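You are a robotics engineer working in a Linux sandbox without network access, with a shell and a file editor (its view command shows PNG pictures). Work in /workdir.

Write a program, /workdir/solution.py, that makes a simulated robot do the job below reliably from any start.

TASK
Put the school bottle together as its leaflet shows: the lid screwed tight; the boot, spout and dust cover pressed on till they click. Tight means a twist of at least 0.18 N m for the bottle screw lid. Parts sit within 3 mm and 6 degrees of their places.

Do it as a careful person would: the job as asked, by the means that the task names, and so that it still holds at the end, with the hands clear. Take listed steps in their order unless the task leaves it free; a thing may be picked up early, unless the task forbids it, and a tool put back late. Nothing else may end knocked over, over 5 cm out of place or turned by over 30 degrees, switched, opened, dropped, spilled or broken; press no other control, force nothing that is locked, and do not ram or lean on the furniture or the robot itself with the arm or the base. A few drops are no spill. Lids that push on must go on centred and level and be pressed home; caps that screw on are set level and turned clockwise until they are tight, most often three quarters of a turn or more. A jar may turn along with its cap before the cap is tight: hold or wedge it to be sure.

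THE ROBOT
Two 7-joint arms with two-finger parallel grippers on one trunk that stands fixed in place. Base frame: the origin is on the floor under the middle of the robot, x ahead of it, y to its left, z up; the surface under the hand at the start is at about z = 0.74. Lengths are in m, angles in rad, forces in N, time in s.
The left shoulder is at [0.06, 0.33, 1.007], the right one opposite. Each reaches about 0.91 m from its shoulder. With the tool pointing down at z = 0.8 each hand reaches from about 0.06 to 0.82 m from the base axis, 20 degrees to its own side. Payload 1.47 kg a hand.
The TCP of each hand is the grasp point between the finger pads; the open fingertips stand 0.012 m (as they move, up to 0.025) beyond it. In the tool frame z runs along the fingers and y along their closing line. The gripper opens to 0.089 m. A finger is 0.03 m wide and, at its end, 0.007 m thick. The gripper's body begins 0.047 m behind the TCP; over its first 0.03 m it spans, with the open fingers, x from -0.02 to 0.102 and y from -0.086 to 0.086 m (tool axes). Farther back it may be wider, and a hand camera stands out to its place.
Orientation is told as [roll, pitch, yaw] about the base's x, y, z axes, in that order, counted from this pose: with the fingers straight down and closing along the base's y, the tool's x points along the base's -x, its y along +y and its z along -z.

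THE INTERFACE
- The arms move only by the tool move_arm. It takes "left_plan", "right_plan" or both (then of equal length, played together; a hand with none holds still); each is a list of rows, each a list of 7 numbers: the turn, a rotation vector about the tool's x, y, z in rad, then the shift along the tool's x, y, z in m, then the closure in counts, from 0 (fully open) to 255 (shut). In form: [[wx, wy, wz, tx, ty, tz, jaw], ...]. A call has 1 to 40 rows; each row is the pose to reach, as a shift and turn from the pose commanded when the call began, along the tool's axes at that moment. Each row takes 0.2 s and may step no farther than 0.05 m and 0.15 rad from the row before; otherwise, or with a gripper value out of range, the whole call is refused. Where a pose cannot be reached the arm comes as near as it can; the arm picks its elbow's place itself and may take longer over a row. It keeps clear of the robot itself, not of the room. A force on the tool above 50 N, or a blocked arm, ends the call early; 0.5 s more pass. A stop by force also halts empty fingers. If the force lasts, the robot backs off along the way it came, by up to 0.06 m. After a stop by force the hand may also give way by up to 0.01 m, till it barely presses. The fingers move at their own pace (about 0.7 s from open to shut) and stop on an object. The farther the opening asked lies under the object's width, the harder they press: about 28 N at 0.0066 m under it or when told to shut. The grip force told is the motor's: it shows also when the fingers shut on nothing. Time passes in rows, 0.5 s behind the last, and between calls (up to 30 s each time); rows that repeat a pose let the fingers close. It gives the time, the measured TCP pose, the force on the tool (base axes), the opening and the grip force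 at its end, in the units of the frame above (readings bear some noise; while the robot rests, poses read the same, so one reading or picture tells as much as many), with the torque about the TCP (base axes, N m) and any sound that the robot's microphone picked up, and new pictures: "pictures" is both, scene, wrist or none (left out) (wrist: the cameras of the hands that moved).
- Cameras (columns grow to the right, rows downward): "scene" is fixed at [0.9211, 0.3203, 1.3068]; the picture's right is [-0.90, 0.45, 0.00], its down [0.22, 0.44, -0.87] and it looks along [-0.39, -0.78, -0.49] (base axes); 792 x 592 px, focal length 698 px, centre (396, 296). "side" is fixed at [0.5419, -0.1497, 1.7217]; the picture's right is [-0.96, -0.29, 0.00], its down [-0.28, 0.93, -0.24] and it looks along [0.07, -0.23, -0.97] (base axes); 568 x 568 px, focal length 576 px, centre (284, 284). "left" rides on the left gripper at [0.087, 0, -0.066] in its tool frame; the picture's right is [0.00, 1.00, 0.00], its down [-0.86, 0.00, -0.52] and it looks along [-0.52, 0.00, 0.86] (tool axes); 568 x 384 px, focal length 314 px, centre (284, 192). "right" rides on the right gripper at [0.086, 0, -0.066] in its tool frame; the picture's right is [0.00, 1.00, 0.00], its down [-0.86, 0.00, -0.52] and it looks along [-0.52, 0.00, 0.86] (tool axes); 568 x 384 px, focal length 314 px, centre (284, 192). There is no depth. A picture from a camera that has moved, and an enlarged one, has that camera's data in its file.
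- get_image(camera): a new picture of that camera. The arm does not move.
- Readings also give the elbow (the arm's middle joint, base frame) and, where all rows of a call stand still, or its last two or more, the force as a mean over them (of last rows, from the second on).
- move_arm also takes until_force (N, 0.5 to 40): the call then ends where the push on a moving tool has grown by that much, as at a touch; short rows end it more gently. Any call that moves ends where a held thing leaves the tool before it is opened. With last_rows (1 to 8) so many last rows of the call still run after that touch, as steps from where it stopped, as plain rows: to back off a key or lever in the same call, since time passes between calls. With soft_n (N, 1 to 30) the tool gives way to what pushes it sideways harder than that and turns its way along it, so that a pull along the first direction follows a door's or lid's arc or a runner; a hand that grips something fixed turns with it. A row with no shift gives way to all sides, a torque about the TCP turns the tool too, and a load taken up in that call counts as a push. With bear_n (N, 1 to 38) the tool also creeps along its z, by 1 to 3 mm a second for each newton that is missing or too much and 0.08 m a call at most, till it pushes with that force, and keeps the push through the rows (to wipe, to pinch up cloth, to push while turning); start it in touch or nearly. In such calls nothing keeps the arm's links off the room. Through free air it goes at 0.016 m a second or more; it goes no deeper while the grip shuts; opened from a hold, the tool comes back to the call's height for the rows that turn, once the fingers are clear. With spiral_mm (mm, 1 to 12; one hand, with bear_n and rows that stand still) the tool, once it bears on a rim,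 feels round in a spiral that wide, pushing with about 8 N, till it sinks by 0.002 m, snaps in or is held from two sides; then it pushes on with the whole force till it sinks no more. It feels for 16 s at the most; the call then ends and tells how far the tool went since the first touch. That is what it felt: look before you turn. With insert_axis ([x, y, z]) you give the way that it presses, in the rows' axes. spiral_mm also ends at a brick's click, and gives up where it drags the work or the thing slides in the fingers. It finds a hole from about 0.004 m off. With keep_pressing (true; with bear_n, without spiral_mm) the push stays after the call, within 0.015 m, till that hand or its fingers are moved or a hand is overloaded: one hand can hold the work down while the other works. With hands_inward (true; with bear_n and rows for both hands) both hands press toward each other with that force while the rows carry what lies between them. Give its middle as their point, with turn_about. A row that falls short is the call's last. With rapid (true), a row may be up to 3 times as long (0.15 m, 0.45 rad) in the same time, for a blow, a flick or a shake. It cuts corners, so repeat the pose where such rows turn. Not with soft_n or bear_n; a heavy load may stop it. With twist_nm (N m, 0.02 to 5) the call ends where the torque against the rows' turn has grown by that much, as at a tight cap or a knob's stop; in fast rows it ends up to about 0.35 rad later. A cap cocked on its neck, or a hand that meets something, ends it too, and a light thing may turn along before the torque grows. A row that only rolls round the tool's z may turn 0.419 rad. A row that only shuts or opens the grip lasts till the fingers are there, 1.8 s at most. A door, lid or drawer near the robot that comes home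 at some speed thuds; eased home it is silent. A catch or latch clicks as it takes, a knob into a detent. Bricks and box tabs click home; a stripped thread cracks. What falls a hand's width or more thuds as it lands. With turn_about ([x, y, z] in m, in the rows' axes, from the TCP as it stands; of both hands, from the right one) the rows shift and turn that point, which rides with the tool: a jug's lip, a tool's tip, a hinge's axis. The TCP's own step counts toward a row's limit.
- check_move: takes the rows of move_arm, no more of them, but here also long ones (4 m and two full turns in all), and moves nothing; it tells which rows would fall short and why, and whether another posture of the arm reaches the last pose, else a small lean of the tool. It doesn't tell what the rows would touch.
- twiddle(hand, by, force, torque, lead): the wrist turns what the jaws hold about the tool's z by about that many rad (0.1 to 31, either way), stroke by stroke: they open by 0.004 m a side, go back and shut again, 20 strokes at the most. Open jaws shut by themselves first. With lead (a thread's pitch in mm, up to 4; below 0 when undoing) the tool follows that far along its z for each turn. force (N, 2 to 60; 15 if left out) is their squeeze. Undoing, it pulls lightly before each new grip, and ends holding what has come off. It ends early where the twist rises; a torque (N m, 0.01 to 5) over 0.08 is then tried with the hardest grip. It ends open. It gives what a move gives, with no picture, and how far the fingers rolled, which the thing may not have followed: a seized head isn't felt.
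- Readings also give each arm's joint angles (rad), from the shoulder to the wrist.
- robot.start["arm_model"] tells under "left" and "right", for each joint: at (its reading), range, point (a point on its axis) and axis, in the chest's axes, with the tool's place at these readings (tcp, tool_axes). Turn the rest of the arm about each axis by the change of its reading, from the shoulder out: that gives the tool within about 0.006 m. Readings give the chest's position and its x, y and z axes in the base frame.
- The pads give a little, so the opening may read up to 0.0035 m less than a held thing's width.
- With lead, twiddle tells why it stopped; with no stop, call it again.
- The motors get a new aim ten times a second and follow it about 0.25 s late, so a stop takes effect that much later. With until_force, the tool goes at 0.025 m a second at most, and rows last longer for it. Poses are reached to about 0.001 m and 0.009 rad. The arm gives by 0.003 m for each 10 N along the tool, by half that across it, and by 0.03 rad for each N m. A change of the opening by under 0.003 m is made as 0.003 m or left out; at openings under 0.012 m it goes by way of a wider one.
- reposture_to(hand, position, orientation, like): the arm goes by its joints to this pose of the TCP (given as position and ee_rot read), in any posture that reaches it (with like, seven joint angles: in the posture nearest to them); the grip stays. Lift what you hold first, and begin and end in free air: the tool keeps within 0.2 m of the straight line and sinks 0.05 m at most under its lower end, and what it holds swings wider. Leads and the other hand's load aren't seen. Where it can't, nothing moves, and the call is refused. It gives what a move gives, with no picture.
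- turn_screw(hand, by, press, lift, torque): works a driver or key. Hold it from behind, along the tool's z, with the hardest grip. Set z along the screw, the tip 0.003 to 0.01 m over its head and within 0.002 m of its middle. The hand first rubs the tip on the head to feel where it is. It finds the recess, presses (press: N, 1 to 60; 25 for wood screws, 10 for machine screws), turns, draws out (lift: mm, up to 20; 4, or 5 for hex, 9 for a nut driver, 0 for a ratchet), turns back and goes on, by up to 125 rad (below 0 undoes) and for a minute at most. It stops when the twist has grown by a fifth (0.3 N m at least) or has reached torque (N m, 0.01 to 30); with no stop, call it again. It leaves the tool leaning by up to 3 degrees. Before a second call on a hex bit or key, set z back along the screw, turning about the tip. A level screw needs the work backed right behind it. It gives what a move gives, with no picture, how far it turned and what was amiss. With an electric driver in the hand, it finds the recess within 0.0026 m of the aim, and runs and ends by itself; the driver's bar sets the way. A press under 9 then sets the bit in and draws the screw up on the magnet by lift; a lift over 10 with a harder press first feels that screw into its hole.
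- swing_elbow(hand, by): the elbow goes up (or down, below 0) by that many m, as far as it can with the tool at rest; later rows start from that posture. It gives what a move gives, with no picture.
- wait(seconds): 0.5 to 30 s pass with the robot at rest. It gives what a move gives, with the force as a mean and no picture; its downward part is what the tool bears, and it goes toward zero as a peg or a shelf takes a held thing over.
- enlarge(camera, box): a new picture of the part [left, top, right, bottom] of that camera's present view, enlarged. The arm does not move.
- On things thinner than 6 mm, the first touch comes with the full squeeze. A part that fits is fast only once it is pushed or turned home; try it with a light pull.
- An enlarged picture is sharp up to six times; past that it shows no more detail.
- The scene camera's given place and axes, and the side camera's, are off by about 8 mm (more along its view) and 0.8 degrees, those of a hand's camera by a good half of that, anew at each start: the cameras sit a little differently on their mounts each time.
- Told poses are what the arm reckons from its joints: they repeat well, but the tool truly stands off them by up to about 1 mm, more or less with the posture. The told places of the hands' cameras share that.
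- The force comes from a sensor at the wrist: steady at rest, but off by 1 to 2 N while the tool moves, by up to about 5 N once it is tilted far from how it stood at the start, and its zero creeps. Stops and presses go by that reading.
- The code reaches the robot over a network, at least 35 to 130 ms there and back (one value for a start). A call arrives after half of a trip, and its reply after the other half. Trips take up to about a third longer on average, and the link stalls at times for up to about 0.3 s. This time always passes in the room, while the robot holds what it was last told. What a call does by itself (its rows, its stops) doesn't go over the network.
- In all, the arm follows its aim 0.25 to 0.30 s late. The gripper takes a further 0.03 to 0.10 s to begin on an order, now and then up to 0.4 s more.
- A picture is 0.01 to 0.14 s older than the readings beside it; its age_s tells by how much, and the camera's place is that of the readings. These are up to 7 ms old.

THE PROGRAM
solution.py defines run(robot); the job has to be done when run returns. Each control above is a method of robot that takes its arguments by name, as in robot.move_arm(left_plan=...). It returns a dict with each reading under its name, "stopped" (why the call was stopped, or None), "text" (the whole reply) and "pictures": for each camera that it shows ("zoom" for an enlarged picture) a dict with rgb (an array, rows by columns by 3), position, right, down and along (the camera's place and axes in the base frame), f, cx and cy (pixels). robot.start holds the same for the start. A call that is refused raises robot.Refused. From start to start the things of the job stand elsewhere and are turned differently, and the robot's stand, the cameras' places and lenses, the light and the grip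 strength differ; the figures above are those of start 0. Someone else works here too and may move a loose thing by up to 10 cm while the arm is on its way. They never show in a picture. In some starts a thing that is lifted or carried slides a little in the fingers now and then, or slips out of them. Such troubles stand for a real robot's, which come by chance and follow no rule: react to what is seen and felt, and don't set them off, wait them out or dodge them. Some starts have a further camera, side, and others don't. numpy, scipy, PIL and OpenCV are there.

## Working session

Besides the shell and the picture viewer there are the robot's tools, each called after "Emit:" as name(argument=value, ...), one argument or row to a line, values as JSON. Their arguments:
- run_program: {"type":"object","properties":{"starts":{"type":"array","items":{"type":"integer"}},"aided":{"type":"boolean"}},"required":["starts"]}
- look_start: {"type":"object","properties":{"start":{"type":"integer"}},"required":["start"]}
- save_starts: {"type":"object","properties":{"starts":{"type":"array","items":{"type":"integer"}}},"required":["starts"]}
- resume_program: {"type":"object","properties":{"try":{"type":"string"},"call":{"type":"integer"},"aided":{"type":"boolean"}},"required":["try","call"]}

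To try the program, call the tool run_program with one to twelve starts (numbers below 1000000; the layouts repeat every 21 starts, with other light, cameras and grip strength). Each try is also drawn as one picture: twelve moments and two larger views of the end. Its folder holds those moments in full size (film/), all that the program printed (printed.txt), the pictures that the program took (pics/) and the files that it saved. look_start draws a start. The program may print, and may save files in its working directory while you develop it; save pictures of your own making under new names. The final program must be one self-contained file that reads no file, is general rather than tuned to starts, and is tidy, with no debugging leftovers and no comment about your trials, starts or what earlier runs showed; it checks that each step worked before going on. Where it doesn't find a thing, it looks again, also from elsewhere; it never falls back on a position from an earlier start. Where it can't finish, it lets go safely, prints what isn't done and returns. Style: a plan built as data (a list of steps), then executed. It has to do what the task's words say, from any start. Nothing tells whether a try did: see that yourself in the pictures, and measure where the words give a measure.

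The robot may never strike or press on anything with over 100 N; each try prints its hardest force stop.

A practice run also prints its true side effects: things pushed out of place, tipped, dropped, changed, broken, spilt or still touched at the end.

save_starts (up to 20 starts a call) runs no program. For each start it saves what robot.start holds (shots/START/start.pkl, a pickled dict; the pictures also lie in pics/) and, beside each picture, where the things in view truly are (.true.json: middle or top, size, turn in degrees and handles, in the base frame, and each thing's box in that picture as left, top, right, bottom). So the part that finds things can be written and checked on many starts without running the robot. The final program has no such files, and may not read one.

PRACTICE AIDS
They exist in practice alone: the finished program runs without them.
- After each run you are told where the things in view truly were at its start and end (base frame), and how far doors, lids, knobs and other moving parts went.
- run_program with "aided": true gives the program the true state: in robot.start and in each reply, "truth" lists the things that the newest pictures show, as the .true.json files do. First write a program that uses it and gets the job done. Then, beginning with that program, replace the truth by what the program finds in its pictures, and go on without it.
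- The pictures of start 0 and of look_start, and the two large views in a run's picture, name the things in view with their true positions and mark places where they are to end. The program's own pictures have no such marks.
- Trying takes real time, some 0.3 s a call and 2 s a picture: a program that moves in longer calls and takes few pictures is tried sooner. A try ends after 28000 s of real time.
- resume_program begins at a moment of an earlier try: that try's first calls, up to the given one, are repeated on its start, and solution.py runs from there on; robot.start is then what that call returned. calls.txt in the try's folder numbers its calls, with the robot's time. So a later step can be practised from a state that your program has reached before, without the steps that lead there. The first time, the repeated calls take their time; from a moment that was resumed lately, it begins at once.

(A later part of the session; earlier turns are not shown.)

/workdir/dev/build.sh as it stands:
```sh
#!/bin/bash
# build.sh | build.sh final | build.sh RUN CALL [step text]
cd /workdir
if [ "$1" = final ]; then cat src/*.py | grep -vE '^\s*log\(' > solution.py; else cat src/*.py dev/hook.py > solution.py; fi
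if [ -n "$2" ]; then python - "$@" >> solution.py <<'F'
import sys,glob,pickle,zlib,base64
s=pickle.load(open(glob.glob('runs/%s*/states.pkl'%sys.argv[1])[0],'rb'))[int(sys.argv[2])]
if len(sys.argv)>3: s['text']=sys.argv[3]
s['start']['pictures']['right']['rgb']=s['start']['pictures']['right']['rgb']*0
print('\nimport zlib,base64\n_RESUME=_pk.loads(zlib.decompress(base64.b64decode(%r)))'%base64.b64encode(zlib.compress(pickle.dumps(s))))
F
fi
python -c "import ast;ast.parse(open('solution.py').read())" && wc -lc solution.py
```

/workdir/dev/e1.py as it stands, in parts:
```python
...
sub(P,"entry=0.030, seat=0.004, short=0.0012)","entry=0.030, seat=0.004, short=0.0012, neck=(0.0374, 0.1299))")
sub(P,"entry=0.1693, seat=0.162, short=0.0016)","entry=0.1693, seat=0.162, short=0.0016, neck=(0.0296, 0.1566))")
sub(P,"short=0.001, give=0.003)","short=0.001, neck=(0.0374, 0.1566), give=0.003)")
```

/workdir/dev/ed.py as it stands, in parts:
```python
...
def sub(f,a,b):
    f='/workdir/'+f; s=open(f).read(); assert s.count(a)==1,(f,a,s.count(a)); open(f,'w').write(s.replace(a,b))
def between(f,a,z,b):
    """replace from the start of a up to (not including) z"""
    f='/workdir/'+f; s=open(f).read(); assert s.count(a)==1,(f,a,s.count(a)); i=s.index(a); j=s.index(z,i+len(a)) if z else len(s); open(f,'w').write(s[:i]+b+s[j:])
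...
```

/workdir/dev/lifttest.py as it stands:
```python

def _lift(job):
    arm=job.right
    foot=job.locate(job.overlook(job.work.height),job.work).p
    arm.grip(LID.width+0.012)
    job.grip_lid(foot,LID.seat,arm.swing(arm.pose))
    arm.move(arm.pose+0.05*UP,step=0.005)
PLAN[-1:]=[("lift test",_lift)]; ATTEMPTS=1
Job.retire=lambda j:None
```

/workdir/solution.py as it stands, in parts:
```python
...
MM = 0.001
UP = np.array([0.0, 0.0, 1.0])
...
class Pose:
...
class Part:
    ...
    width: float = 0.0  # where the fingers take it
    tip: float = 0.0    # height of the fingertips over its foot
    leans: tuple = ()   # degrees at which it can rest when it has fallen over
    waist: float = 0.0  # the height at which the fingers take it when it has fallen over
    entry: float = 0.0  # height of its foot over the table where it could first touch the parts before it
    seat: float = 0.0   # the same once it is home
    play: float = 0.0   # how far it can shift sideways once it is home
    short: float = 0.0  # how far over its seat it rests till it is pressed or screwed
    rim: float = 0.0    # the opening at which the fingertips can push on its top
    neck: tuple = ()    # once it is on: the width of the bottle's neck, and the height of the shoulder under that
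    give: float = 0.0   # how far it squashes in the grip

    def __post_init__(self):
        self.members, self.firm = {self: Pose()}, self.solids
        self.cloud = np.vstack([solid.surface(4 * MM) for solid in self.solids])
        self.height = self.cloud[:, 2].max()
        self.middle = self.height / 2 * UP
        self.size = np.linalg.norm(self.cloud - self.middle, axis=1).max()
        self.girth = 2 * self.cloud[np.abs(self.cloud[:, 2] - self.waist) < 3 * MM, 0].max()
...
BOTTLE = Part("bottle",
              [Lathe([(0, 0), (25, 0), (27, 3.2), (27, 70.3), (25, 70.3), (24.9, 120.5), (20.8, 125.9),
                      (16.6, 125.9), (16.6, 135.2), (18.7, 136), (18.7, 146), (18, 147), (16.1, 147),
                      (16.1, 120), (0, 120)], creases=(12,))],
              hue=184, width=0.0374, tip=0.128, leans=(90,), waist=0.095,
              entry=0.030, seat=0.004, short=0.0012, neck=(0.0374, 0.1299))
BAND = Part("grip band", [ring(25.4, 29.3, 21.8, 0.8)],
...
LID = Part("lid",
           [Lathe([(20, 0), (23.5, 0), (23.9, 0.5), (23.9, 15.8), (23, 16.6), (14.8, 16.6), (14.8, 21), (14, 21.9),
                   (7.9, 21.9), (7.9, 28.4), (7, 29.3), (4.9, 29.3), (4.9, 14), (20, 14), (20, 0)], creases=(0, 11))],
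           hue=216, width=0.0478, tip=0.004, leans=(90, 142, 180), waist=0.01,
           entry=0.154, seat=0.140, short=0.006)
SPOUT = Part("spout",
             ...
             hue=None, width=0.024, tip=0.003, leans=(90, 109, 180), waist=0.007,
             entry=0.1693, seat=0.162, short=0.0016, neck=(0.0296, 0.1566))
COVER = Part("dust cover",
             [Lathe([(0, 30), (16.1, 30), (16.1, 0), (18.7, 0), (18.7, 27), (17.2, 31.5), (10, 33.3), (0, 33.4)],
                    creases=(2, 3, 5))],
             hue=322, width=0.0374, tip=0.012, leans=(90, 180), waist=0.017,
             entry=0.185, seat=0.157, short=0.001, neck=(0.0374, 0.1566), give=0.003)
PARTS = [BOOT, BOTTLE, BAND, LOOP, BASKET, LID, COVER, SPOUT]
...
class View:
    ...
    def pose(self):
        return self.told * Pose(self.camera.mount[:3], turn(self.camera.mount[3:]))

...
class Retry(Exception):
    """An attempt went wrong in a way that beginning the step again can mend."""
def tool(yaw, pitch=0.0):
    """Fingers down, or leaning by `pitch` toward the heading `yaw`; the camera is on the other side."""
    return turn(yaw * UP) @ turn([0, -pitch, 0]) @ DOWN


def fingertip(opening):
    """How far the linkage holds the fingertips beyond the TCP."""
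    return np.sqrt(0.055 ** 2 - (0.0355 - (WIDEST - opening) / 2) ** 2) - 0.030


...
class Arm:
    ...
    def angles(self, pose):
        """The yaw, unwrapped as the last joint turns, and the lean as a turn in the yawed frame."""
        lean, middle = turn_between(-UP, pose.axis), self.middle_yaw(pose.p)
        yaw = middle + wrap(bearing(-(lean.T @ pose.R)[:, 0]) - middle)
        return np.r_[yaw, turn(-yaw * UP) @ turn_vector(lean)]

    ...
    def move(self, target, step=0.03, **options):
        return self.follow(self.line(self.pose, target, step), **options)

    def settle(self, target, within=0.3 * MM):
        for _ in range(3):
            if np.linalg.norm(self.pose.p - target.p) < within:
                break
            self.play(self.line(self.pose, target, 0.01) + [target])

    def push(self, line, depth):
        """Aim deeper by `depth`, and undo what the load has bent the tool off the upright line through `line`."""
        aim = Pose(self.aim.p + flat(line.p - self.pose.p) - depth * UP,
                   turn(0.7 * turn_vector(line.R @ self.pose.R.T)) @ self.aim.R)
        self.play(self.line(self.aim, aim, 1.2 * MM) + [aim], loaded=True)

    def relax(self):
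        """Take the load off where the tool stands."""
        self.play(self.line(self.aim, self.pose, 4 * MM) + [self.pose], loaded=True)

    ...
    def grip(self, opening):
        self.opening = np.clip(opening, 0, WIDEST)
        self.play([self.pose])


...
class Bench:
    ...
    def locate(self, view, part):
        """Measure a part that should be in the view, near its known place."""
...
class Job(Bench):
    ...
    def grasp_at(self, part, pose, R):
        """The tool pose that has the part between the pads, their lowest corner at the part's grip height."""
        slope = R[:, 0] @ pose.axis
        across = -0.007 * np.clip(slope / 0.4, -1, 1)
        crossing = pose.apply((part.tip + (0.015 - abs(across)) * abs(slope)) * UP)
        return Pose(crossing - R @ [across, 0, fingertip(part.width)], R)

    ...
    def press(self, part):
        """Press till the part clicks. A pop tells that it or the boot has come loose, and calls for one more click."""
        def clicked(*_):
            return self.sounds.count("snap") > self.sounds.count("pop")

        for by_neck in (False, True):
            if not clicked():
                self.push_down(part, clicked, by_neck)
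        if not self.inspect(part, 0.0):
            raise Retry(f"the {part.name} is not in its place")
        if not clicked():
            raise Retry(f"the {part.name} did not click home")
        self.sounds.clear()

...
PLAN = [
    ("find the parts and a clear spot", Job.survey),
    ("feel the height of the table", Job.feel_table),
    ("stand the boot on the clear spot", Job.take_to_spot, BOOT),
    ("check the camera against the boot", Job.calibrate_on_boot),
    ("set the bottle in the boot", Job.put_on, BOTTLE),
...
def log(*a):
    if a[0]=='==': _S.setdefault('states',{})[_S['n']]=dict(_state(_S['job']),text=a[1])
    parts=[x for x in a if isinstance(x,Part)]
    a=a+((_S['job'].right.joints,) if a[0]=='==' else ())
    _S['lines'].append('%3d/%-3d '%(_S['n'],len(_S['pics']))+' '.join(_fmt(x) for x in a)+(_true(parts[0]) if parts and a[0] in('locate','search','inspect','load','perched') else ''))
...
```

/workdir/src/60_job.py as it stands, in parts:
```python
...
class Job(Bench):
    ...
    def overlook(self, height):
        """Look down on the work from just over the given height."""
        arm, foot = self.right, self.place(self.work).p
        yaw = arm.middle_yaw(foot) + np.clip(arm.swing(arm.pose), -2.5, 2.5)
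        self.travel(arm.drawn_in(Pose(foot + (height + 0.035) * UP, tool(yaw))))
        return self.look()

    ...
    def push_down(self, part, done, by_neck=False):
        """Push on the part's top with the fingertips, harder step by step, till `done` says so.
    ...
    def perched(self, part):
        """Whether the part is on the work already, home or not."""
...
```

```bash
cd /workdir/dev; cat ed.py; python - <<'F'
from ed import *
between(J,"    def push_down(self, part, done, by_neck=False):","    def perched(self, part):",'''    def push_down(self, part, done):
        """Push on the part with the fingertips, harder step by step, till `done` says so.

        The bottle's rim is too thin for that: they close on its neck and push on its shoulder.
        """
        arm, by_neck, ledge = self.right, part is BOTTLE, part.seat + (part.ledge or part.height)
        highest = max(self.work.height, 0 if part in self.work.members else part.entry + part.height)
        foot = self.locate(self.overlook(highest), self.work).p
        home = Pose(foot + (ledge + fingertip(part.rim)) * UP, tool(arm.angles(arm.pose)[0]))
        over = home + (highest - ledge + 0.006) * UP
        arm.grip(part.rim + 0.012 * by_neck)
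        arm.settle(over)
        if by_neck:
            arm.move(home + 0.0025 * UP, step=0.004, until_force=6)
            arm.grip(part.rim - 0.012)
            if abs(arm.width - part.rim) > 0.004:
                raise Retry("the neck is not between the fingers")
        if not arm.move(home + -0.003 * UP, step=0.0015, until_force=3):
            for _ in range(60):
                arm.push(home, 2.5 * MM)
                log("  press", (arm.pose.p - home.p) * 1e3, arm.force, arm.width)
                short = arm.pose.p[2] - home.p[2]
                if done(short) or arm.force[2] > 40 or short < -0.004 or arm.stopped and not arm.lost_touch:
                    break
            arm.relax()
        if by_neck:
            arm.grip(part.rim + 0.012)
        arm.move(over + 0.006 * UP, step=0.005)

''')
F
cd ..; sed -n '/def push_down/,/def perched/p' src/60_job.py | head -8; git status 2>/dev/null | head -3; ls runs/043_start1010; grep -n "def push_down" -A32 runs/043_start1010/solution.py 2>/dev/null | head -50
```

```text
import re
def sub(f,a,b):
    f='/workdir/'+f; s=open(f).read(); assert s.count(a)==1,(f,a,s.count(a)); open(f,'w').write(s.replace(a,b))
def between(f,a,z,b):
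    """replace from the start of a up to (not including) z"""
    f='/workdir/'+f; s=open(f).read(); assert s.count(a)==1,(f,a,s.count(a)); i=s.index(a); j=s.index(z,i+len(a)) if z else len(s); open(f,'w').write(s[:i]+b+s[j:])
G,P,V,A,B,J,H='src/10_geo.py','src/20_parts.py','src/30_view.py','src/40_arm.py','src/50_bench.py','src/60_job.py','dev/hook.py'
    def push_down(self, part, done):
        """Push on the part with the fingertips, harder step by step, till `done` says so.

        The bottle's rim is too thin for that: they close on its neck and push on its shoulder.
        """
        arm, by_neck, ledge = self.right, part is BOTTLE, part.seat + (part.ledge or part.height)
        highest = max(self.work.height, 0 if part in self.work.members else part.entry + part.height)
        foot = self.locate(self.overlook(highest), self.work).p
calls.txt
film
film.png
log.txt
pics
pics.pkl
printed.txt
solution.py
states.pkl
1414:    def push_down(self, part, done):
1415-        """Push on the part's top with the fingertips, harder step by step, till `done` says so.
1416-
1417-        The bottle's rim is too thin for that, so it is held by the neck and pushed on the shoulder.
1418-        """
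1419-        arm, by_neck = self.right, part is BOTTLE
1420-        ledge, opening = (SHOULDER, part.width) if by_neck else (part.height, part.rim)
1421-        highest = max(self.work.height, 0 if part in self.work.members else part.entry + part.height)
1422-        foot = self.locate(self.overlook(highest), self.work).p
1423-        home = Pose(foot + (part.seat + ledge + fingertip(opening)) * UP, tool(arm.angles(arm.pose)[0]))
1424-        over = home + (highest - part.seat - ledge + 0.006) * UP
1425-        arm.grip(opening + 0.012 * by_neck)
1426-        arm.settle(over)
1427-        if by_neck:
1428-            if not arm.move(home + 0.004 * UP, step=0.004, until_force=6):
1429-                raise Retry("the hand met something on its way to the neck")
1430-            arm.grip(opening - 0.012)
1431-        if not arm.move(home + -0.003 * UP, step=0.0015, until_force=3):
1432-            for _ in range(60):
1433-                arm.push(home, 2.5 * MM)
1434-                log("  press", (arm.pose.p - home.p) * 1e3, arm.force, arm.width)
1435-                short = arm.pose.p[2] - home.p[2]
1436-                if done(short) or arm.force[2] > 40 or short < -0.004 or arm.stopped and not arm.lost_touch:
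1437-                    break
1438-            arm.relax()
1439-        if by_neck:
1440-            arm.grip(opening + 0.012)
1441-        arm.move(over + 0.006 * UP, step=0.005)
1442-
1443-    def perched(self, part):
1444-        """Whether the part is on the work already, home or not."""
1445-        if part in self.upright and part in self.places:
1446-            return False
```

```bash
cd /workdir/dev; python - <<'F'
from ed import *
sub(J,'''            arm.move(home + 0.0025 * UP, step=0.004, until_force=6)
            arm.grip(part.rim - 0.012)
            if abs(arm.width - part.rim) > 0.004:
                raise Retry("the neck is not between the fingers")
''','''            if not arm.move(home + 0.004 * UP, step=0.004, until_force=6):
                raise Retry("the hand met something on its way to the neck")
            arm.grip(part.rim - 0.012)
            if abs(arm.width - part.rim) > 0.004:
                raise Retry("the neck is not between the fingers")
''')
sub(J,'''        """Press till the part clicks. A pop tells that it or the boot has come loose, and calls for one more click."""
''','''        """Press till the part clicks.

        A pop tells that the part or the boot has come loose, and calls for one more click. A push on the lid
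        gives that of the boot.
        """
''')
sub(J,'''        for by_neck in (False, True):
            if not clicked():
                self.push_down(part, clicked, by_neck)
''','''        for pushed in (part, LID if LID in self.work.members else part):
            if not clicked():
                self.push_down(pushed, clicked)
''')
sub(P,'''    rim: float = 0.0    # the opening at which the fingertips can push on its top
    neck: tuple = ()    # once it is on: the width of the bottle's neck, and the height of the shoulder under that
''','''    rim: float = 0.0    # the opening at which the fingertips can push on it
    ledge: float = 0.0  # the height over its foot at which they do, if not at its top
''')
sub(P,"short=0.0012, neck=(0.0374, 0.1299))","short=0.0012, rim=0.0374, ledge=0.1259)")
sub(P,"entry=0.154, seat=0.140, short=0.006)","entry=0.154, seat=0.140, short=0.006, rim=0.0405, ledge=0.0166)")
sub(P,"short=0.0016, neck=(0.0296, 0.1566))","short=0.0016)")
sub(P,"short=0.001, neck=(0.0374, 0.1566), give=0.003)","short=0.001, give=0.003)")
F
cd ..; grep -n "SHOULDER" runs/043_start1010/solution.py | head -2; grep -n "neck" src/*.py | cut -c1-140; dev/build.sh 043_start1016 682; cat dev/lifttest.py >> solution.py; cat >> solution.py <<'F'
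_i3=Job.__init__
def _init3(s,r): _i3(s,r); s.sounds+=['snap','pop']
Job.__init__=_init3
F
```

```text
1023:SHOULDER = 0.1259   # height of the bottle's shoulder over its foot
1420:        ledge, opening = (SHOULDER, part.width) if by_neck else (part.height, part.rim)
src/60_job.py:329:        # Beside the basket's flange the fingertips meet the neck, so it slides the last bit by itself.
src/60_job.py:398:        The bottle's rim is too thin for that: they close on its neck and push on its shoulder.
src/60_job.py:400:        arm, by_neck, ledge = self.right, part is BOTTLE, part.seat + (part.ledge or part.height)
src/60_job.py:405:        arm.grip(part.rim + 0.012 * by_neck)
src/60_job.py:407:        if by_neck:
src/60_job.py:409:                raise Retry("the hand met something on its way to the neck")
src/60_job.py:412:                raise Retry("the neck is not between the fingers")
src/60_job.py:421:        if by_neck:
src/60_job.py:604:    ("lay the carry loop round the neck", Job.put_on, LOOP),
src/60_job.py:606:    ("set the lid on the neck", Job.put_on, LID),
  1726 291466 solution.py
```

Emit:
resume_program(
  try="043_start1016",
  call=707,
)

```text
start 1016: the program ran to its end; ended at 1282 s after 59 calls; force stops 0; side effects: kid lid is still touched; picture: runs/056_start1016/film.png
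truly, at the start (base frame, m): bottle boot middle [0.626, -0.382, 0.755], turned -126.0 degrees; grip band middle [0.625, -0.564, 0.751], turned -64.0 degrees; carry loop middle [0.43, -0.38, 0.744], turned -137.0 degrees; fruit basket insert middle [0.777, -0.405, 0.771], turned -72.0 degrees; school bottle middle [0.764, -0.208, 0.813], turned -154.0 degrees; bottle screw lid middle [0.667, -0.461, 0.755], turned -125.0 degrees; drinking spout middle [0.781, -0.289, 0.752], turned -113.0 degrees; dust cover middle [0.71, -0.325, 0.757], turned -122.0 degrees; green felt marker middle [0.302, -0.588, 0.748], turned -41.0 degrees; pink felt marker middle [0.338, -0.624, 0.748], turned -48.0 degrees; red felt marker middle [0.382, -0.669, 0.748], turned -43.0 degrees; blue felt marker middle [0.419, -0.705, 0.748], turned -49.0 degrees; yellow marker cap middle [0.238, -0.692, 0.759], turned -45.0 degrees; purple marker cap middle [0.194, -0.648, 0.759], turned -45.0 degrees; pink marker cap middle [0.198, -0.731, 0.759], turned -45.0 degrees; red marker cap middle [0.154, -0.687, 0.759], turned -45.0 degrees
truly, at the end (base frame, m): bottle boot middle [0.578, -0.31, 0.805], turned -117.0 degrees; grip band middle [0.577, -0.311, 0.875], turned -42.0 degrees; carry loop middle [0.57, -0.319, 0.923], turned -128.0 degrees; school bottle middle [0.578, -0.31, 0.868], turned -158.0 degrees; bottle screw lid middle [0.577, -0.31, 0.945], turned -94.0 degrees; dust cover middle [0.577, -0.31, 0.964], turned -123.0 degrees; marker box middle [0.643, 0.388, 0.923], turned -51.0 degrees; packed supply bin middle [0.673, 0.43, 0.906], turned -51.0 degrees; school bottle leaflet middle [0.894, -0.561, 0.873], turned -124.0 degrees; green felt marker middle [0.302, -0.588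, 0.748], turned -41.0 degrees; pink felt marker middle [0.338, -0.624, 0.748], turned -48.0 degrees; backpack middle [0.632, 0.379, 0.796], turned 135.0 degrees
done
```

```bash
cd /workdir; cut -c1-150 runs/056_start1016/log.txt | tail -22
```

```text
 17/2     press [0.66 0.11 0.33] [-4.2 -1.7 27.1] 0.0000
 18/2     press [0.76 0.21 0.33] [-5.2 -1.7 30.3] 0.0000
 19/2     press [1.06 0.11 0.33] [-3.5 -0.8 32.4] 0.0000
 20/2     press [1.06 0.21 0.33] [-4.1 -1.3 36.5] 0.0000
 21/2     press [0.96 0.21 0.33] [-3.0 -0.4 38.4] 0.0000
 22/2     press [0.96 0.21 0.23] [-3.0 -0.8 42.4] 0.0000
 29/4   locate assembled bottle [576.2 -311.2 740.0] 0.71 0.51
 35/4     press [0.38 -0.41 1.24] [-2.4 -0.4 3.1] 0.0400
 36/4     press [0.48 0.09 0.94] [-2.9 -1.2 7.1] 0.0400
 37/4     press [0.28 0.09 0.84] [-3.2 -1.3 9.9] 0.0403
 38/4     press [0.88 -0.51 0.84] [-4.3 -1.2 13.2] 0.0407
 39/4     press [0.88 -0.11 0.74] [-4.7 -2.3 17.6] 0.0411
 40/4     press [0.78 0.29 0.94] [-5.1 -1.9 20.5] 0.0389
 41/4     press [0.68 0.09 0.84] [-5.4 -1.3 24.1] 0.0389
 42/4      ! heard: snap [-0.16 0.20 0.21 1.93 -0.05 1.00 -0.94]
 42/4     press [0.08 0.19 0.94] [-6.6 -1.7 29.1] 0.0392
 43/4      ! stopped in row 7 (right hand): the held thing left the tool; the commanded pose is now the measured one [-0.16 0.20 0.21 1.93 -0.05 1.01 
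 48/6     either [-0.19 -0.01 0.00] [0.00 -0.00 -0.00] 0.84 [0.11 0.40 1.02] [-0.16 -0.07 -0.00] 0.94
 48/6   inspect dust cover [577.2 -310.9 740.0] 0.58 off [-0.19 -0.01 0.00] 0.0124 0.84 0.86
 48/6   == lift test [-0.16 0.16 0.21 1.85 -0.04 1.13 -0.95]
 52/8   locate assembled bottle [577.3 -310.7 740.0] 0.70 0.62
cpu 12
```

```bash
cd /workdir; cat > dev/lift2.py <<'F'

def _lift(job):
    arm=job.right
    foot=job.locate(job.overlook(job.work.height),job.work).p
    arm.grip(COVER.width+0.012)
    g=job.grasp_at(COVER,Pose(foot+COVER.seat*UP),tool(arm.angles(arm.pose)[0]))
    arm.move(g,step=0.004,until_force=6); arm.grip(COVER.width-0.012)
    arm.move(arm.pose+0.05*UP,step=0.005)
PLAN.append(("lift test",_lift))
F
dev/build.sh; cat dev/lift2.py >> solution.py; python -c "print([(s,s%21) for s in (2021,3305,4417,5523,6630,7741,8852,9963,11074,12185,13296,14408)])"
```

```text
 1723 86960 solution.py
[(2021, 5), (3305, 8), (4417, 7), (5523, 0), (6630, 15), (7741, 13), (8852, 11), (9963, 9), (11074, 7), (12185, 5), (13296, 3), (14408, 2)]
```

Emit:
run_program(
  starts=[2021,3305,4417,5523,6630,7741,8852,9963,11074,12185,13296,14408],
)

```text
start 2021: the program ran to its end; ended at 790 s after 479 calls; force stops 0; side effects: kid cover is still touched; picture: runs/057_start2021/film.png
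truly, at the start (base frame, m): bottle boot middle [0.619, -0.41, 0.755], turned -120.0 degrees; grip band middle [0.687, -0.479, 0.751], turned -34.0 degrees; carry loop middle [0.441, -0.411, 0.744], turned -95.0 degrees; fruit basket insert middle [0.711, -0.332, 0.771], turned -63.0 degrees; school bottle middle [0.696, -0.173, 0.813], turned -152.0 degrees; bottle screw lid middle [0.515, -0.493, 0.755], turned -108.0 degrees; drinking spout middle [0.791, -0.259, 0.752], turned -121.0 degrees; dust cover middle [0.538, -0.3, 0.757], turned -123.0 degrees; green felt marker middle [0.302, -0.588, 0.748], turned -41.0 degrees; pink felt marker middle [0.338, -0.624, 0.748], turned -48.0 degrees; red felt marker middle [0.382, -0.669, 0.748], turned -43.0 degrees; purple marker cap middle [0.194, -0.648, 0.759], turned -45.0 degrees; yellow marker cap middle [0.238, -0.692, 0.759], turned -45.0 degrees; blue felt marker middle [0.419, -0.705, 0.748], turned -49.0 degrees; red marker cap middle [0.154, -0.687, 0.759], turned -45.0 degrees; pink marker cap middle [0.198, -0.731, 0.759], turned -45.0 degrees
truly, at the end (base frame, m): bottle boot middle [0.614, -0.208, 0.805], turned -43.0 degrees; grip band middle [0.615, -0.207, 0.876], turned -7.0 degrees; carry loop middle [0.606, -0.216, 0.924], turned -135.0 degrees; fruit basket insert middle [0.614, -0.207, 0.913], turned -52.0 degrees; school bottle middle [0.614, -0.208, 0.868], turned -152.0 degrees; bottle screw lid middle [0.614, -0.208, 0.945], turned 14.0 degrees; drinking spout middle [0.614, -0.208, 0.964], turned -117.0 degrees; dust cover middle [0.614, -0.208, 0.965], turned -113.0 degrees; packed supply bin middle [0.673, 0.43, 0.906], turned -51.0 degrees; backpack middle [0.632, 0.379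, 0.796], turned 135.0 degrees
done

start 3305: the program ran to its end; ended at 721 s after 450 calls; force stops 0; side effects: kid cover is still touched; picture: runs/057_start3305/film.png
truly, at the start (base frame, m): bottle boot middle [0.626, -0.382, 0.755], turned -126.0 degrees; grip band middle [0.625, -0.564, 0.751], turned -64.0 degrees; carry loop middle [0.43, -0.38, 0.744], turned -137.0 degrees; fruit basket insert middle [0.777, -0.405, 0.771], turned -72.0 degrees; school bottle middle [0.764, -0.208, 0.813], turned -154.0 degrees; bottle screw lid middle [0.667, -0.461, 0.755], turned -125.0 degrees; drinking spout middle [0.781, -0.289, 0.752], turned -113.0 degrees; dust cover middle [0.71, -0.325, 0.757], turned -122.0 degrees; green felt marker middle [0.302, -0.588, 0.748], turned -41.0 degrees; pink felt marker middle [0.338, -0.624, 0.748], turned -48.0 degrees; red felt marker middle [0.383, -0.668, 0.748], turned -43.0 degrees; blue felt marker middle [0.419, -0.705, 0.748], turned -49.0 degrees; purple marker cap middle [0.194, -0.648, 0.759], turned -45.0 degrees; yellow marker cap middle [0.238, -0.691, 0.759], turned -45.0 degrees; red marker cap middle [0.154, -0.687, 0.759], turned -45.0 degrees; pink marker cap middle [0.198, -0.731, 0.759], turned -45.0 degrees
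truly, at the end (base frame, m): bottle boot middle [0.572, -0.31, 0.805], turned -115.0 degrees; grip band middle [0.572, -0.311, 0.875], turned -32.0 degrees; carry loop middle [0.563, -0.317, 0.923], turned -139.0 degrees; fruit basket insert middle [0.572, -0.311, 0.912], turned -69.0 degrees; school bottle middle [0.572, -0.31, 0.868], turned -159.0 degrees; bottle screw lid middle [0.572, -0.31, 0.945], turned -99.0 degrees; drinking spout middle [0.572, -0.31, 0.964], turned -97.0 degrees; dust cover middle [0.572, -0.31, 0.964], turned -119.0 degrees; packed supply bin middle [0.673, 0.43, 0.906], turned -51.0 degrees; school bottle leaflet middle [0.894, -0.561, 0.873], turned -124.0 degrees; backpack middle [0.632, 0.379, 0.796], turned 135.0 degrees; green felt marker middle [0.302, -0.588, 0.748], turned -41.0 degrees; pink felt marker middle [0.338, -0.624, 0.748], turned -48.0 degrees
done

start 4417: the program ran to its end; ended at 763 s after 481 calls; force stops 0; side effects: kid cover is still touched; picture: runs/057_start4417/film.png
truly, at the start (base frame, m): bottle boot middle [0.665, -0.422, 0.755], turned -137.0 degrees; grip band middle [0.683, -0.56, 0.751], turned -8.0 degrees; carry loop middle [0.461, -0.488, 0.744], turned -95.0 degrees; fruit basket insert middle [0.74, -0.461, 0.771], turned -46.0 degrees; school bottle middle [0.841, -0.266, 0.813], turned -165.0 degrees; bottle screw lid middle [0.563, -0.435, 0.755], turned -148.0 degrees; drinking spout middle [0.548, -0.264, 0.752], turned -99.0 degrees; dust cover middle [0.61, -0.3, 0.757], turned -116.0 degrees; green felt marker middle [0.302, -0.588, 0.748], turned -41.0 degrees; pink felt marker middle [0.338, -0.624, 0.748], turned -48.0 degrees; red felt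 marker middle [0.383, -0.668, 0.748], turned -43.0 degrees; purple marker cap middle [0.194, -0.648, 0.759], turned -45.0 degrees; yellow marker cap middle [0.238, -0.691, 0.759], turned -45.0 degrees; blue felt marker middle [0.419, -0.705, 0.748], turned -49.0 degrees; red marker cap middle [0.154, -0.687, 0.759], turned -45.0 degrees; pink marker cap middle [0.198, -0.731, 0.759], turned -45.0 degrees
truly, at the end (base frame, m): bottle boot middle [0.638, -0.176, 0.805], turned -115.0 degrees; grip band middle [0.639, -0.175, 0.875], turned 27.0 degrees; carry loop middle [0.63, -0.184, 0.924], turned -134.0 degrees; fruit basket insert middle [0.639, -0.176, 0.913], turned -22.0 degrees; school bottle middle [0.638, -0.176, 0.868], turned -159.0 degrees; bottle screw lid middle [0.638, -0.176, 0.945], turned -44.0 degrees; drinking spout middle [0.638, -0.176, 0.964], turned -93.0 degrees; dust cover middle [0.638, -0.176, 0.964], turned -106.0 degrees; packed supply bin middle [0.673, 0.43, 0.906], turned -51.0 degrees; backpack middle [0.632, 0.379, 0.796], turned 135.0 degrees
done

start 5523: the program ran to its end; ended at 704 s after 450 calls; force stops 0; side effects: kid cover is still touched; picture: runs/057_start5523/film.png
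truly, at the start (base frame, m): bottle boot middle [0.628, -0.436, 0.755], turned -120.0 degrees; grip band middle [0.656, -0.562, 0.751], turned -36.0 degrees; carry loop middle [0.463, -0.378, 0.744], turned -85.0 degrees; fruit basket insert middle [0.731, -0.411, 0.771], turned -61.0 degrees; school bottle middle [0.835, -0.219, 0.813], turned -171.0 degrees; bottle screw lid middle [0.542, -0.491, 0.755], turned -123.0 degrees; drinking spout middle [0.631, -0.238, 0.752], turned -135.0 degrees; dust cover middle [0.677, -0.321, 0.757], turned -164.0 degrees; green felt marker middle [0.302, -0.588, 0.748], turned -41.0 degrees; pink felt marker middle [0.338, -0.624, 0.748], turned -48.0 degrees; red felt marker middle [0.383, -0.668, 0.748], turned -43.0 degrees; blue felt marker middle [0.419, -0.705, 0.748], turned -49.0 degrees; purple marker cap middle [0.194, -0.648, 0.759], turned -45.0 degrees; yellow marker cap middle [0.238, -0.691, 0.759], turned -45.0 degrees
truly, at the end (base frame, m): bottle boot middle [0.537, -0.293, 0.805], turned -107.0 degrees; grip band middle [0.538, -0.294, 0.875], turned -11.0 degrees; carry loop middle [0.529, -0.299, 0.923], turned -146.0 degrees; fruit basket insert middle [0.538, -0.293, 0.912], turned -48.0 degrees; school bottle middle [0.538, -0.293, 0.867], turned -175.0 degrees; bottle screw lid middle [0.538, -0.293, 0.945], turned 15.0 degrees; drinking spout middle [0.538, -0.293, 0.963], turned -138.0 degrees; dust cover middle [0.538, -0.293, 0.964], turned -158.0 degrees; packed supply bin middle [0.673, 0.43, 0.906], turned -51.0 degrees; green felt marker middle [0.302, -0.588, 0.748], turned -41.0 degrees; backpack middle [0.632, 0.379, 0.796], turned 135.0 degrees
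done

start 6630: the program ran to its end; ended at 778 s after 471 calls; force stops 0; side effects: kid cover is still touched; picture: runs/057_start6630/film.png
truly, at the start (base frame, m): bottle boot middle [0.666, -0.389, 0.755], turned -139.0 degrees; grip band middle [0.663, -0.521, 0.751], turned -57.0 degrees; carry loop middle [0.437, -0.446, 0.744], turned -137.0 degrees; fruit basket insert middle [0.779, -0.366, 0.771], turned -6.0 degrees; school bottle middle [0.889, -0.255, 0.813], turned -131.0 degrees; bottle screw lid middle [0.557, -0.488, 0.755], turned -127.0 degrees; drinking spout middle [0.542, -0.272, 0.752], turned -168.0 degrees; dust cover middle [0.686, -0.285, 0.757], turned -115.0 degrees; green felt marker middle [0.302, -0.588, 0.748], turned -41.0 degrees; pink felt marker middle [0.338, -0.624, 0.748], turned -48.0 degrees; purple marker cap middle [0.194, -0.648, 0.759], turned -45.0 degrees; red felt marker middle [0.383, -0.668, 0.748], turned -43.0 degrees; yellow marker cap middle [0.238, -0.691, 0.759], turned -45.0 degrees; red marker cap middle [0.154, -0.687, 0.759], turned -45.0 degrees; blue felt marker middle [0.419, -0.705, 0.748], turned -49.0 degrees; pink marker cap middle [0.198, -0.731, 0.759], turned -45.0 degrees
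truly, at the end (base frame, m): bottle boot middle [0.636, -0.177, 0.806], turned -118.0 degrees; grip band middle [0.635, -0.177, 0.876], turned -28.0 degrees; carry loop middle [0.629, -0.186, 0.924], turned -125.0 degrees; fruit basket insert middle [0.635, -0.176, 0.913], turned 14.0 degrees; school bottle middle [0.636, -0.177, 0.868], turned -120.0 degrees; bottle screw lid middle [0.636, -0.177, 0.945], turned 15.0 degrees; drinking spout middle [0.636, -0.177, 0.964], turned -160.0 degrees; dust cover middle [0.636, -0.177, 0.965], turned -106.0 degrees; packed supply bin middle [0.673, 0.43, 0.906], turned -51.0 degrees; school bottle leaflet middle [0.901, -0.506, 0.873], turned -134.0 degrees; backpack middle [0.632, 0.379, 0.796], turned 135.0 degrees
done

start 7741: the program ran to its end; ended at 663 s after 266 calls; force stops 0; side effects: none; picture: runs/057_start7741/film.png
truly, at the start (base frame, m): bottle boot middle [0.627, -0.39, 0.755], turned -149.0 degrees; grip band middle [0.525, -0.532, 0.751], turned -40.0 degrees; carry loop middle [0.496, -0.372, 0.744], turned -129.0 degrees; fruit basket insert middle [0.679, -0.339, 0.771], turned -39.0 degrees; school bottle middle [0.817, -0.241, 0.813], turned -101.0 degrees; bottle screw lid middle [0.56, -0.444, 0.755], turned -155.0 degrees; drinking spout middle [0.741, -0.313, 0.752], turned -139.0 degrees; dust cover middle [0.589, -0.252, 0.757], turned -148.0 degrees; green felt marker middle [0.302, -0.588, 0.748], turned -41.0 degrees; pink felt marker middle [0.338, -0.624, 0.748], turned -48.0 degrees; red felt marker middle [0.383, -0.668, 0.748], turned -43.0 degrees; blue felt marker middle [0.419, -0.705, 0.748], turned -49.0 degrees
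truly, at the end (base frame, m): bottle boot middle [0.392, -0.419, 0.755], turned -162.0 degrees; grip band middle [0.525, -0.532, 0.751], turned -40.0 degrees; carry loop middle [0.496, -0.372, 0.744], turned -129.0 degrees; fruit basket insert middle [0.679, -0.339, 0.771], turned -39.0 degrees; school bottle middle [0.912, -0.204, 0.767], turned -70.0 degrees; bottle screw lid middle [0.56, -0.444, 0.755], turned -155.0 degrees; drinking spout middle [0.741, -0.313, 0.752], turned -139.0 degrees; dust cover middle [0.589, -0.252, 0.757], turned -148.0 degrees; green felt marker middle [0.302, -0.588, 0.748], turned -41.0 degrees; pink felt marker middle [0.338, -0.624, 0.748], turned -48.0 degrees; red felt marker middle [0.383, -0.668, 0.748], turned -43.0 degrees; backpack middle [0.632, 0.379, 0.796], turned 135.0 degrees
set the bottle in the boot: the bottle has slipped out of the fingers
set the bottle in the boot: the right arm fell short
set the bottle in the boot: the right arm fell short
set the bottle in the boot: the right arm fell short
set the bottle in the boot: the right arm fell short
set the bottle in the boot: the right arm fell short
set the bottle in the boot: the right arm fell short
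set the bottle in the boot: the right arm fell short
not done: set the bottle in the boot; press the bottle into the boot; slide the grip band down the bottle; lay the carry loop round the neck; hang the fruit basket in the mouth; set the lid on the neck; hold the bottle and screw the lid tight; let go of the bottle; set the spout on the lid; press the spout home; set the dust cover over the spout; press the dust cover home; take the hands clear; lift test

start 8852: the program ran to its end; ended at 696 s after 444 calls; force stops 0; side effects: kid cover is still touched; picture: runs/057_start8852/film.png
truly, at the start (base frame, m): bottle boot middle [0.616, -0.389, 0.755], turned -147.0 degrees; grip band middle [0.565, -0.577, 0.751], turned -17.0 degrees; carry loop middle [0.497, -0.418, 0.744], turned -86.0 degrees; fruit basket insert middle [0.766, -0.275, 0.771], turned -32.0 degrees; school bottle middle [0.687, -0.183, 0.813], turned -118.0 degrees; bottle screw lid middle [0.715, -0.471, 0.755], turned -134.0 degrees; drinking spout middle [0.631, -0.301, 0.752], turned -162.0 degrees; dust cover middle [0.704, -0.298, 0.757], turned -127.0 degrees; green felt marker middle [0.302, -0.588, 0.748], turned -41.0 degrees; pink felt marker middle [0.338, -0.624, 0.748], turned -48.0 degrees; purple marker cap middle [0.194, -0.648, 0.759], turned -45.0 degrees; yellow marker cap middle [0.238, -0.691, 0.759], turned -45.0 degrees; red felt marker middle [0.383, -0.668, 0.748], turned -43.0 degrees; red marker cap middle [0.154, -0.687, 0.759], turned -45.0 degrees; blue felt marker middle [0.419, -0.705, 0.748], turned -49.0 degrees; pink marker cap middle [0.198, -0.731, 0.759], turned -45.0 degrees
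truly, at the end (base frame, m): bottle boot middle [0.383, -0.419, 0.805], turned -159.0 degrees; grip band middle [0.383, -0.419, 0.875], turned -10.0 degrees; carry loop middle [0.373, -0.424, 0.923], turned -153.0 degrees; fruit basket insert middle [0.384, -0.419, 0.913], turned -50.0 degrees; school bottle middle [0.383, -0.419, 0.868], turned -147.0 degrees; bottle screw lid middle [0.383, -0.419, 0.945], turned -107.0 degrees; drinking spout middle [0.383, -0.419, 0.964], turned 172.0 degrees; dust cover middle [0.383, -0.419, 0.964], turned -148.0 degrees; green felt marker middle [0.302, -0.588, 0.748], turned -41.0 degrees; pink felt marker middle [0.338, -0.624, 0.748], turned -48.0 degrees; red felt marker middle [0.383, -0.668, 0.748], turned -43.0 degrees; blue felt marker middle [0.419, -0.705, 0.748], turned -49.0 degrees; yellow marker cap middle [0.238, -0.691, 0.759], turned -45.0 degrees; packed supply bin middle [0.673, 0.43, 0.906], turned -51.0 degrees; pink marker cap middle [0.198, -0.731, 0.759], turned -45.0 degrees; backpack middle [0.632, 0.379, 0.796], turned 135.0 degrees
done

start 9963: the program ran to its end; ended at 734 s after 439 calls; force stops 0; side effects: kid cover is still touched; picture: runs/057_start9963/film.png
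truly, at the start (base frame, m): bottle boot middle [0.662, -0.44, 0.755], turned -125.0 degrees; grip band middle [0.605, -0.56, 0.751], turned -53.0 degrees; carry loop middle [0.541, -0.382, 0.744], turned -136.0 degrees; fruit basket insert middle [0.778, -0.398, 0.771], turned -71.0 degrees; school bottle middle [0.809, -0.205, 0.813], turned -152.0 degrees; bottle screw lid middle [0.513, -0.481, 0.755], turned -125.0 degrees; drinking spout middle [0.59, -0.258, 0.752], turned -106.0 degrees; dust cover middle [0.631, -0.303, 0.757], turned -148.0 degrees; green felt marker middle [0.302, -0.588, 0.748], turned -41.0 degrees; pink felt marker middle [0.338, -0.624, 0.748], turned -48.0 degrees; red felt marker middle [0.382, -0.669, 0.748], turned -43.0 degrees; purple marker cap middle [0.194, -0.648, 0.759], turned -45.0 degrees; yellow marker cap middle [0.238, -0.692, 0.759], turned -45.0 degrees; blue felt marker middle [0.419, -0.705, 0.748], turned -49.0 degrees; red marker cap middle [0.154, -0.687, 0.759], turned -45.0 degrees; pink marker cap middle [0.198, -0.731, 0.759], turned -45.0 degrees
truly, at the end (base frame, m): bottle boot middle [0.389, -0.418, 0.803], turned -130.0 degrees; grip band middle [0.39, -0.418, 0.874], turned -40.0 degrees; carry loop middle [0.379, -0.422, 0.922], turned -159.0 degrees; fruit basket insert middle [0.39, -0.418, 0.911], turned -84.0 degrees; school bottle middle [0.389, -0.418, 0.866], turned -166.0 degrees; bottle screw lid middle [0.389, -0.418, 0.943], turned -120.0 degrees; drinking spout middle [0.389, -0.418, 0.962], turned -119.0 degrees; dust cover middle [0.389, -0.418, 0.962], turned -168.0 degrees; green felt marker middle [0.302, -0.588, 0.748], turned -41.0 degrees; pink felt marker middle [0.338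, -0.624, 0.748], turned -48.0 degrees; red felt marker middle [0.382, -0.669, 0.748], turned -43.0 degrees; blue felt marker middle [0.419, -0.705, 0.748], turned -49.0 degrees; purple marker cap middle [0.194, -0.648, 0.759], turned -45.0 degrees; yellow marker cap middle [0.238, -0.692, 0.759], turned -45.0 degrees; packed supply bin middle [0.673, 0.43, 0.906], turned -51.0 degrees; red marker cap middle [0.154, -0.687, 0.759], turned -45.0 degrees
done

start 11074: the program ran to its end; ended at 878 s after 524 calls; force stops 0; side effects: kid cover is still touched; picture: runs/057_start11074/film.png
truly, at the start (base frame, m): bottle boot middle [0.665, -0.422, 0.755], turned -137.0 degrees; grip band middle [0.683, -0.56, 0.751], turned -8.0 degrees; carry loop middle [0.461, -0.488, 0.744], turned -95.0 degrees; fruit basket insert middle [0.74, -0.461, 0.771], turned -46.0 degrees; school bottle middle [0.841, -0.266, 0.813], turned -165.0 degrees; bottle screw lid middle [0.563, -0.435, 0.755], turned -148.0 degrees; drinking spout middle [0.548, -0.264, 0.752], turned -99.0 degrees; dust cover middle [0.61, -0.3, 0.757], turned -116.0 degrees; green felt marker middle [0.302, -0.588, 0.748], turned -41.0 degrees; pink felt marker middle [0.338, -0.624, 0.748], turned -48.0 degrees; purple marker cap middle [0.194, -0.648, 0.759], turned -45.0 degrees; red felt marker middle [0.383, -0.668, 0.748], turned -43.0 degrees; yellow marker cap middle [0.238, -0.691, 0.759], turned -45.0 degrees; red marker cap middle [0.154, -0.687, 0.759], turned -45.0 degrees; blue felt marker middle [0.419, -0.705, 0.748], turned -49.0 degrees; pink marker cap middle [0.198, -0.731, 0.759], turned -45.0 degrees
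truly, at the end (base frame, m): bottle boot middle [0.637, -0.176, 0.806], turned -115.0 degrees; grip band middle [0.636, -0.176, 0.876], turned 27.0 degrees; carry loop middle [0.631, -0.186, 0.924], turned -121.0 degrees; fruit basket insert middle [0.637, -0.176, 0.913], turned -19.0 degrees; school bottle middle [0.637, -0.176, 0.868], turned -152.0 degrees; bottle screw lid middle [0.637, -0.176, 0.945], turned 147.0 degrees; drinking spout middle [0.637, -0.176, 0.964], turned -95.0 degrees; dust cover middle [0.637, -0.176, 0.965], turned -107.0 degrees; packed supply bin middle [0.673, 0.43, 0.906], turned -51.0 degrees; backpack middle [0.632, 0.379, 0.796], turned 135.0 degrees
slide the grip band down the bottle: the grip band has slipped out of the fingers
done

start 12185: the program ran to its end; ended at 739 s after 471 calls; force stops 0; side effects: kid cover is still touched; picture: runs/057_start12185/film.png
truly, at the start (base frame, m): bottle boot middle [0.619, -0.41, 0.755], turned -120.0 degrees; grip band middle [0.687, -0.478, 0.751], turned -34.0 degrees; carry loop middle [0.441, -0.411, 0.744], turned -95.0 degrees; fruit basket insert middle [0.711, -0.332, 0.771], turned -63.0 degrees; school bottle middle [0.696, -0.173, 0.813], turned -152.0 degrees; bottle screw lid middle [0.515, -0.493, 0.755], turned -108.0 degrees; drinking spout middle [0.791, -0.259, 0.752], turned -121.0 degrees; dust cover middle [0.538, -0.3, 0.757], turned -123.0 degrees; green felt marker middle [0.302, -0.588, 0.748], turned -41.0 degrees; pink felt marker middle [0.338, -0.624, 0.748], turned -48.0 degrees; purple marker cap middle [0.194, -0.648, 0.759], turned -45.0 degrees; red felt marker middle [0.383, -0.668, 0.748], turned -43.0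 degrees; yellow marker cap middle [0.238, -0.691, 0.759], turned -45.0 degrees; red marker cap middle [0.154, -0.687, 0.759], turned -45.0 degrees; blue felt marker middle [0.419, -0.705, 0.748], turned -49.0 degrees; pink marker cap middle [0.198, -0.731, 0.759], turned -45.0 degrees
truly, at the end (base frame, m): bottle boot middle [0.614, -0.207, 0.806], turned -44.0 degrees; grip band middle [0.614, -0.206, 0.876], turned -11.0 degrees; carry loop middle [0.607, -0.215, 0.924], turned -133.0 degrees; fruit basket insert middle [0.614, -0.206, 0.913], turned -40.0 degrees; school bottle middle [0.614, -0.207, 0.869], turned -154.0 degrees; bottle screw lid middle [0.614, -0.207, 0.946], turned -1.0 degrees; drinking spout middle [0.614, -0.207, 0.965], turned -113.0 degrees; dust cover middle [0.614, -0.207, 0.965], turned -113.0 degrees; packed supply bin middle [0.673, 0.43, 0.906], turned -51.0 degrees; backpack middle [0.632, 0.379, 0.796], turned 135.0 degrees
done

start 13296: the program ran to its end; ended at 770 s after 495 calls; force stops 0; side effects: kid cover is still touched; picture: runs/057_start13296/film.png
truly, at the start (base frame, m): bottle boot middle [0.702, -0.393, 0.755], turned -102.0 degrees; grip band middle [0.569, -0.544, 0.751], turned -15.0 degrees; carry loop middle [0.463, -0.421, 0.744], turned -127.0 degrees; fruit basket insert middle [0.773, -0.277, 0.771], turned -55.0 degrees; school bottle middle [0.864, -0.217, 0.813], turned -163.0 degrees; bottle screw lid middle [0.613, -0.429, 0.755], turned -138.0 degrees; drinking spout middle [0.697, -0.246, 0.752], turned -122.0 degrees; dust cover middle [0.508, -0.314, 0.757], turned -152.0 degrees; green felt marker middle [0.302, -0.588, 0.748], turned -41.0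 degrees; pink felt marker middle [0.338, -0.624, 0.748], turned -48.0 degrees; red felt marker middle [0.383, -0.668, 0.748], turned -43.0 degrees; blue felt marker middle [0.419, -0.705, 0.748], turned -49.0 degrees; yellow marker cap middle [0.238, -0.691, 0.759], turned -45.0 degrees; purple marker cap middle [0.194, -0.648, 0.759], turned -45.0 degrees; pink marker cap middle [0.198, -0.731, 0.759], turned -45.0 degrees; red marker cap middle [0.154, -0.687, 0.759], turned -45.0 degrees
truly, at the end (base frame, m): bottle boot middle [0.602, -0.221, 0.805], turned -88.0 degrees; grip band middle [0.602, -0.222, 0.875], turned 22.0 degrees; carry loop middle [0.596, -0.231, 0.923], turned -125.0 degrees; fruit basket insert middle [0.602, -0.222, 0.912], turned -54.0 degrees; school bottle middle [0.602, -0.221, 0.868], turned -159.0 degrees; bottle screw lid middle [0.602, -0.222, 0.945], turned 2.0 degrees; drinking spout middle [0.603, -0.222, 0.964], turned -110.0 degrees; dust cover middle [0.603, -0.222, 0.964], turned -137.0 degrees; packed supply bin middle [0.673, 0.43, 0.906], turned -51.0 degrees; backpack middle [0.632, 0.379, 0.796], turned 135.0 degrees
done

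start 14408: the program ran to its end; ended at 1078 s after 652 calls; force stops 0; side effects: kid cover is still touched; picture: runs/057_start14408/film.png
truly, at the start (base frame, m): bottle boot middle [0.613, -0.411, 0.755], turned -118.0 degrees; grip band middle [0.542, -0.485, 0.751], turned -13.0 degrees; carry loop middle [0.429, -0.412, 0.744], turned -95.0 degrees; fruit basket insert middle [0.735, -0.311, 0.771], turned -58.0 degrees; school bottle middle [0.694, -0.155, 0.813], turned -113.0 degrees; bottle screw lid middle [0.672, -0.486, 0.755], turned -118.0 degrees; drinking spout middle [0.652, -0.296, 0.752], turned -119.0 degrees; dust cover middle [0.558, -0.291, 0.757], turned -133.0 degrees; green felt marker middle [0.302, -0.588, 0.748], turned -41.0 degrees; pink felt marker middle [0.338, -0.624, 0.748], turned -48.0 degrees; red felt marker middle [0.383, -0.668, 0.748], turned -43.0 degrees; blue felt marker middle [0.419, -0.705, 0.748], turned -49.0 degrees; yellow marker cap middle [0.238, -0.691, 0.759], turned -45.0 degrees; purple marker cap middle [0.194, -0.648, 0.759], turned -45.0 degrees; pink marker cap middle [0.198, -0.731, 0.759], turned -45.0 degrees; red marker cap middle [0.154, -0.687, 0.759], turned -45.0 degrees
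truly, at the end (base frame, m): bottle boot middle [0.608, -0.179, 0.805], turned -49.0 degrees; grip band middle [0.608, -0.179, 0.875], turned 20.0 degrees; carry loop middle [0.602, -0.188, 0.923], turned -125.0 degrees; fruit basket insert middle [0.607, -0.179, 0.913], turned -43.0 degrees; school bottle middle [0.608, -0.179, 0.868], turned 152.0 degrees; bottle screw lid middle [0.608, -0.178, 0.945], turned -14.0 degrees; drinking spout middle [0.608, -0.178, 0.964], turned -125.0 degrees; dust cover middle [0.608, -0.178, 0.964], turned -122.0 degrees; packed supply bin middle [0.673, 0.43, 0.906], turned -51.0 degrees; backpack middle [0.632, 0.379, 0.796], turned 135.0 degrees
set the bottle in the boot: the bottle has slipped out of the fingers
done
```

```bash
cd /workdir; sed -n '/== set the bottle/,$p' runs/057_start7741/log.txt | cut -c1-260 | head -40; grep -c pop runs/057*/log.txt
```

```text
 54/14  == set the bottle in the boot [-1.95 1.04 1.68 2.58 -1.19 1.19 -1.25]
 54/14  grasp bottle 0.20 [-0.00 0.30 0.00] 0.32
 59/16  locate bottle [815.9 -240.1 739.6] 0.98 0.92
 64/18  locate bottle [816.2 -240.3 739.6] 0.98 0.90
 65/18  closed bottle 0.0375 28.00 [-0.20 -0.50 0.20] [-0.30 1.11 0.93 0.91 -0.84 1.12 0.07]
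 67/18     ! stopped in row 4 (right hand): the held thing left the tool; the commanded pose is now the measured one [-0.34 0.96 1.01 0.91 -0.79 1.28 0.07]
 68/18  RETRY the bottle has slipped out of the fingers
 83/22  search boot [390.8 -418.0 739.6] 0.74
 83/22  search bottle [842.5 -226.7 766.6] lean 90.0 0.61
 83/22  search grip band [525.1 -530.5 739.6] 0.73
 83/22  search carry loop [503.5 -361.4 739.6] 0.60
 83/22  search fruit basket [677.9 -337.4 739.6] 0.71
 83/22  search lid [559.9 -442.7 739.6] 0.75
 83/22  search dust cover [588.6 -251.1 739.6] 0.71
 83/22  search spout [740.1 -310.8 739.6] 0.62
 87/23  perched bottle 0
 95/25     ! right hand out of reach, approached as far as the arm can: row 2 (row 2: the arm is stretched; short by 0.024 m and 0.0 rad) [-0.01 1.28 0.88 0.39 -0.83 1.61 0.15]
 95/25  RETRY the right arm fell short
110/29  search boot [390.6 -418.1 739.6] 0.73
110/29  search bottle [842.3 -226.3 766.6] lean 90.0 0.61
110/29  search grip band [524.8 -530.6 739.6] 0.71
110/29  search carry loop [503.4 -361.5 739.6] 0.59
110/29  search fruit basket [677.8 -337.5 739.6] 0.70
110/29  search lid [559.8 -442.9 739.6] 0.76
110/29  search dust cover [588.5 -251.1 739.6] 0.69
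110/29  search spout [740.2 -310.9 739.6] 0.64
114/30  perched bottle 0
122/32     ! right hand out of reach, approached as far as the arm can: row 2 (row 2: the arm is stretched; short by 0.025 m and 0.0 rad) [-0.02 1.29 1.04 0.39 -0.98 1.64 0.17]
122/32  RETRY the right arm fell short
137/36  search boot [390.7 -418.1 739.6] 0.73
137/36  search bottle [842.2 -226.2 766.6] lean 90.0 0.62
137/36  search grip band [525.1 -530.6 739.6] 0.71
137/36  search carry loop [503.5 -361.5 739.6] 0.61
137/36  search fruit basket [677.9 -337.5 739.6] 0.70
137/36  search lid [560.0 -442.8 739.6] 0.77
137/36  search dust cover [588.6 -251.1 739.6] 0.68
137/36  search spout [740.4 -310.9 739.6] 0.61
141/37  perched bottle 0
149/39     ! right hand out of reach, approached as far as the arm can: row 2 (row 2: the arm is stretched; short by 0.024 m and 0.0 rad) [-0.06 1.31 1.19 0.44 -1.12 1.65 0.20]
149/39  RETRY the right arm fell short
runs/057_start11074/log.txt:0
runs/057_start12185/log.txt:0
runs/057_start13296/log.txt:0
runs/057_start14408/log.txt:1
runs/057_start2021/log.txt:1
runs/057_start3305/log.txt:0
runs/057_start4417/log.txt:0
runs/057_start5523/log.txt:1
runs/057_start6630/log.txt:1
runs/057_start7741/log.txt:0
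runs/057_start8852/log.txt:0
runs/057_start9963/log.txt:0
```

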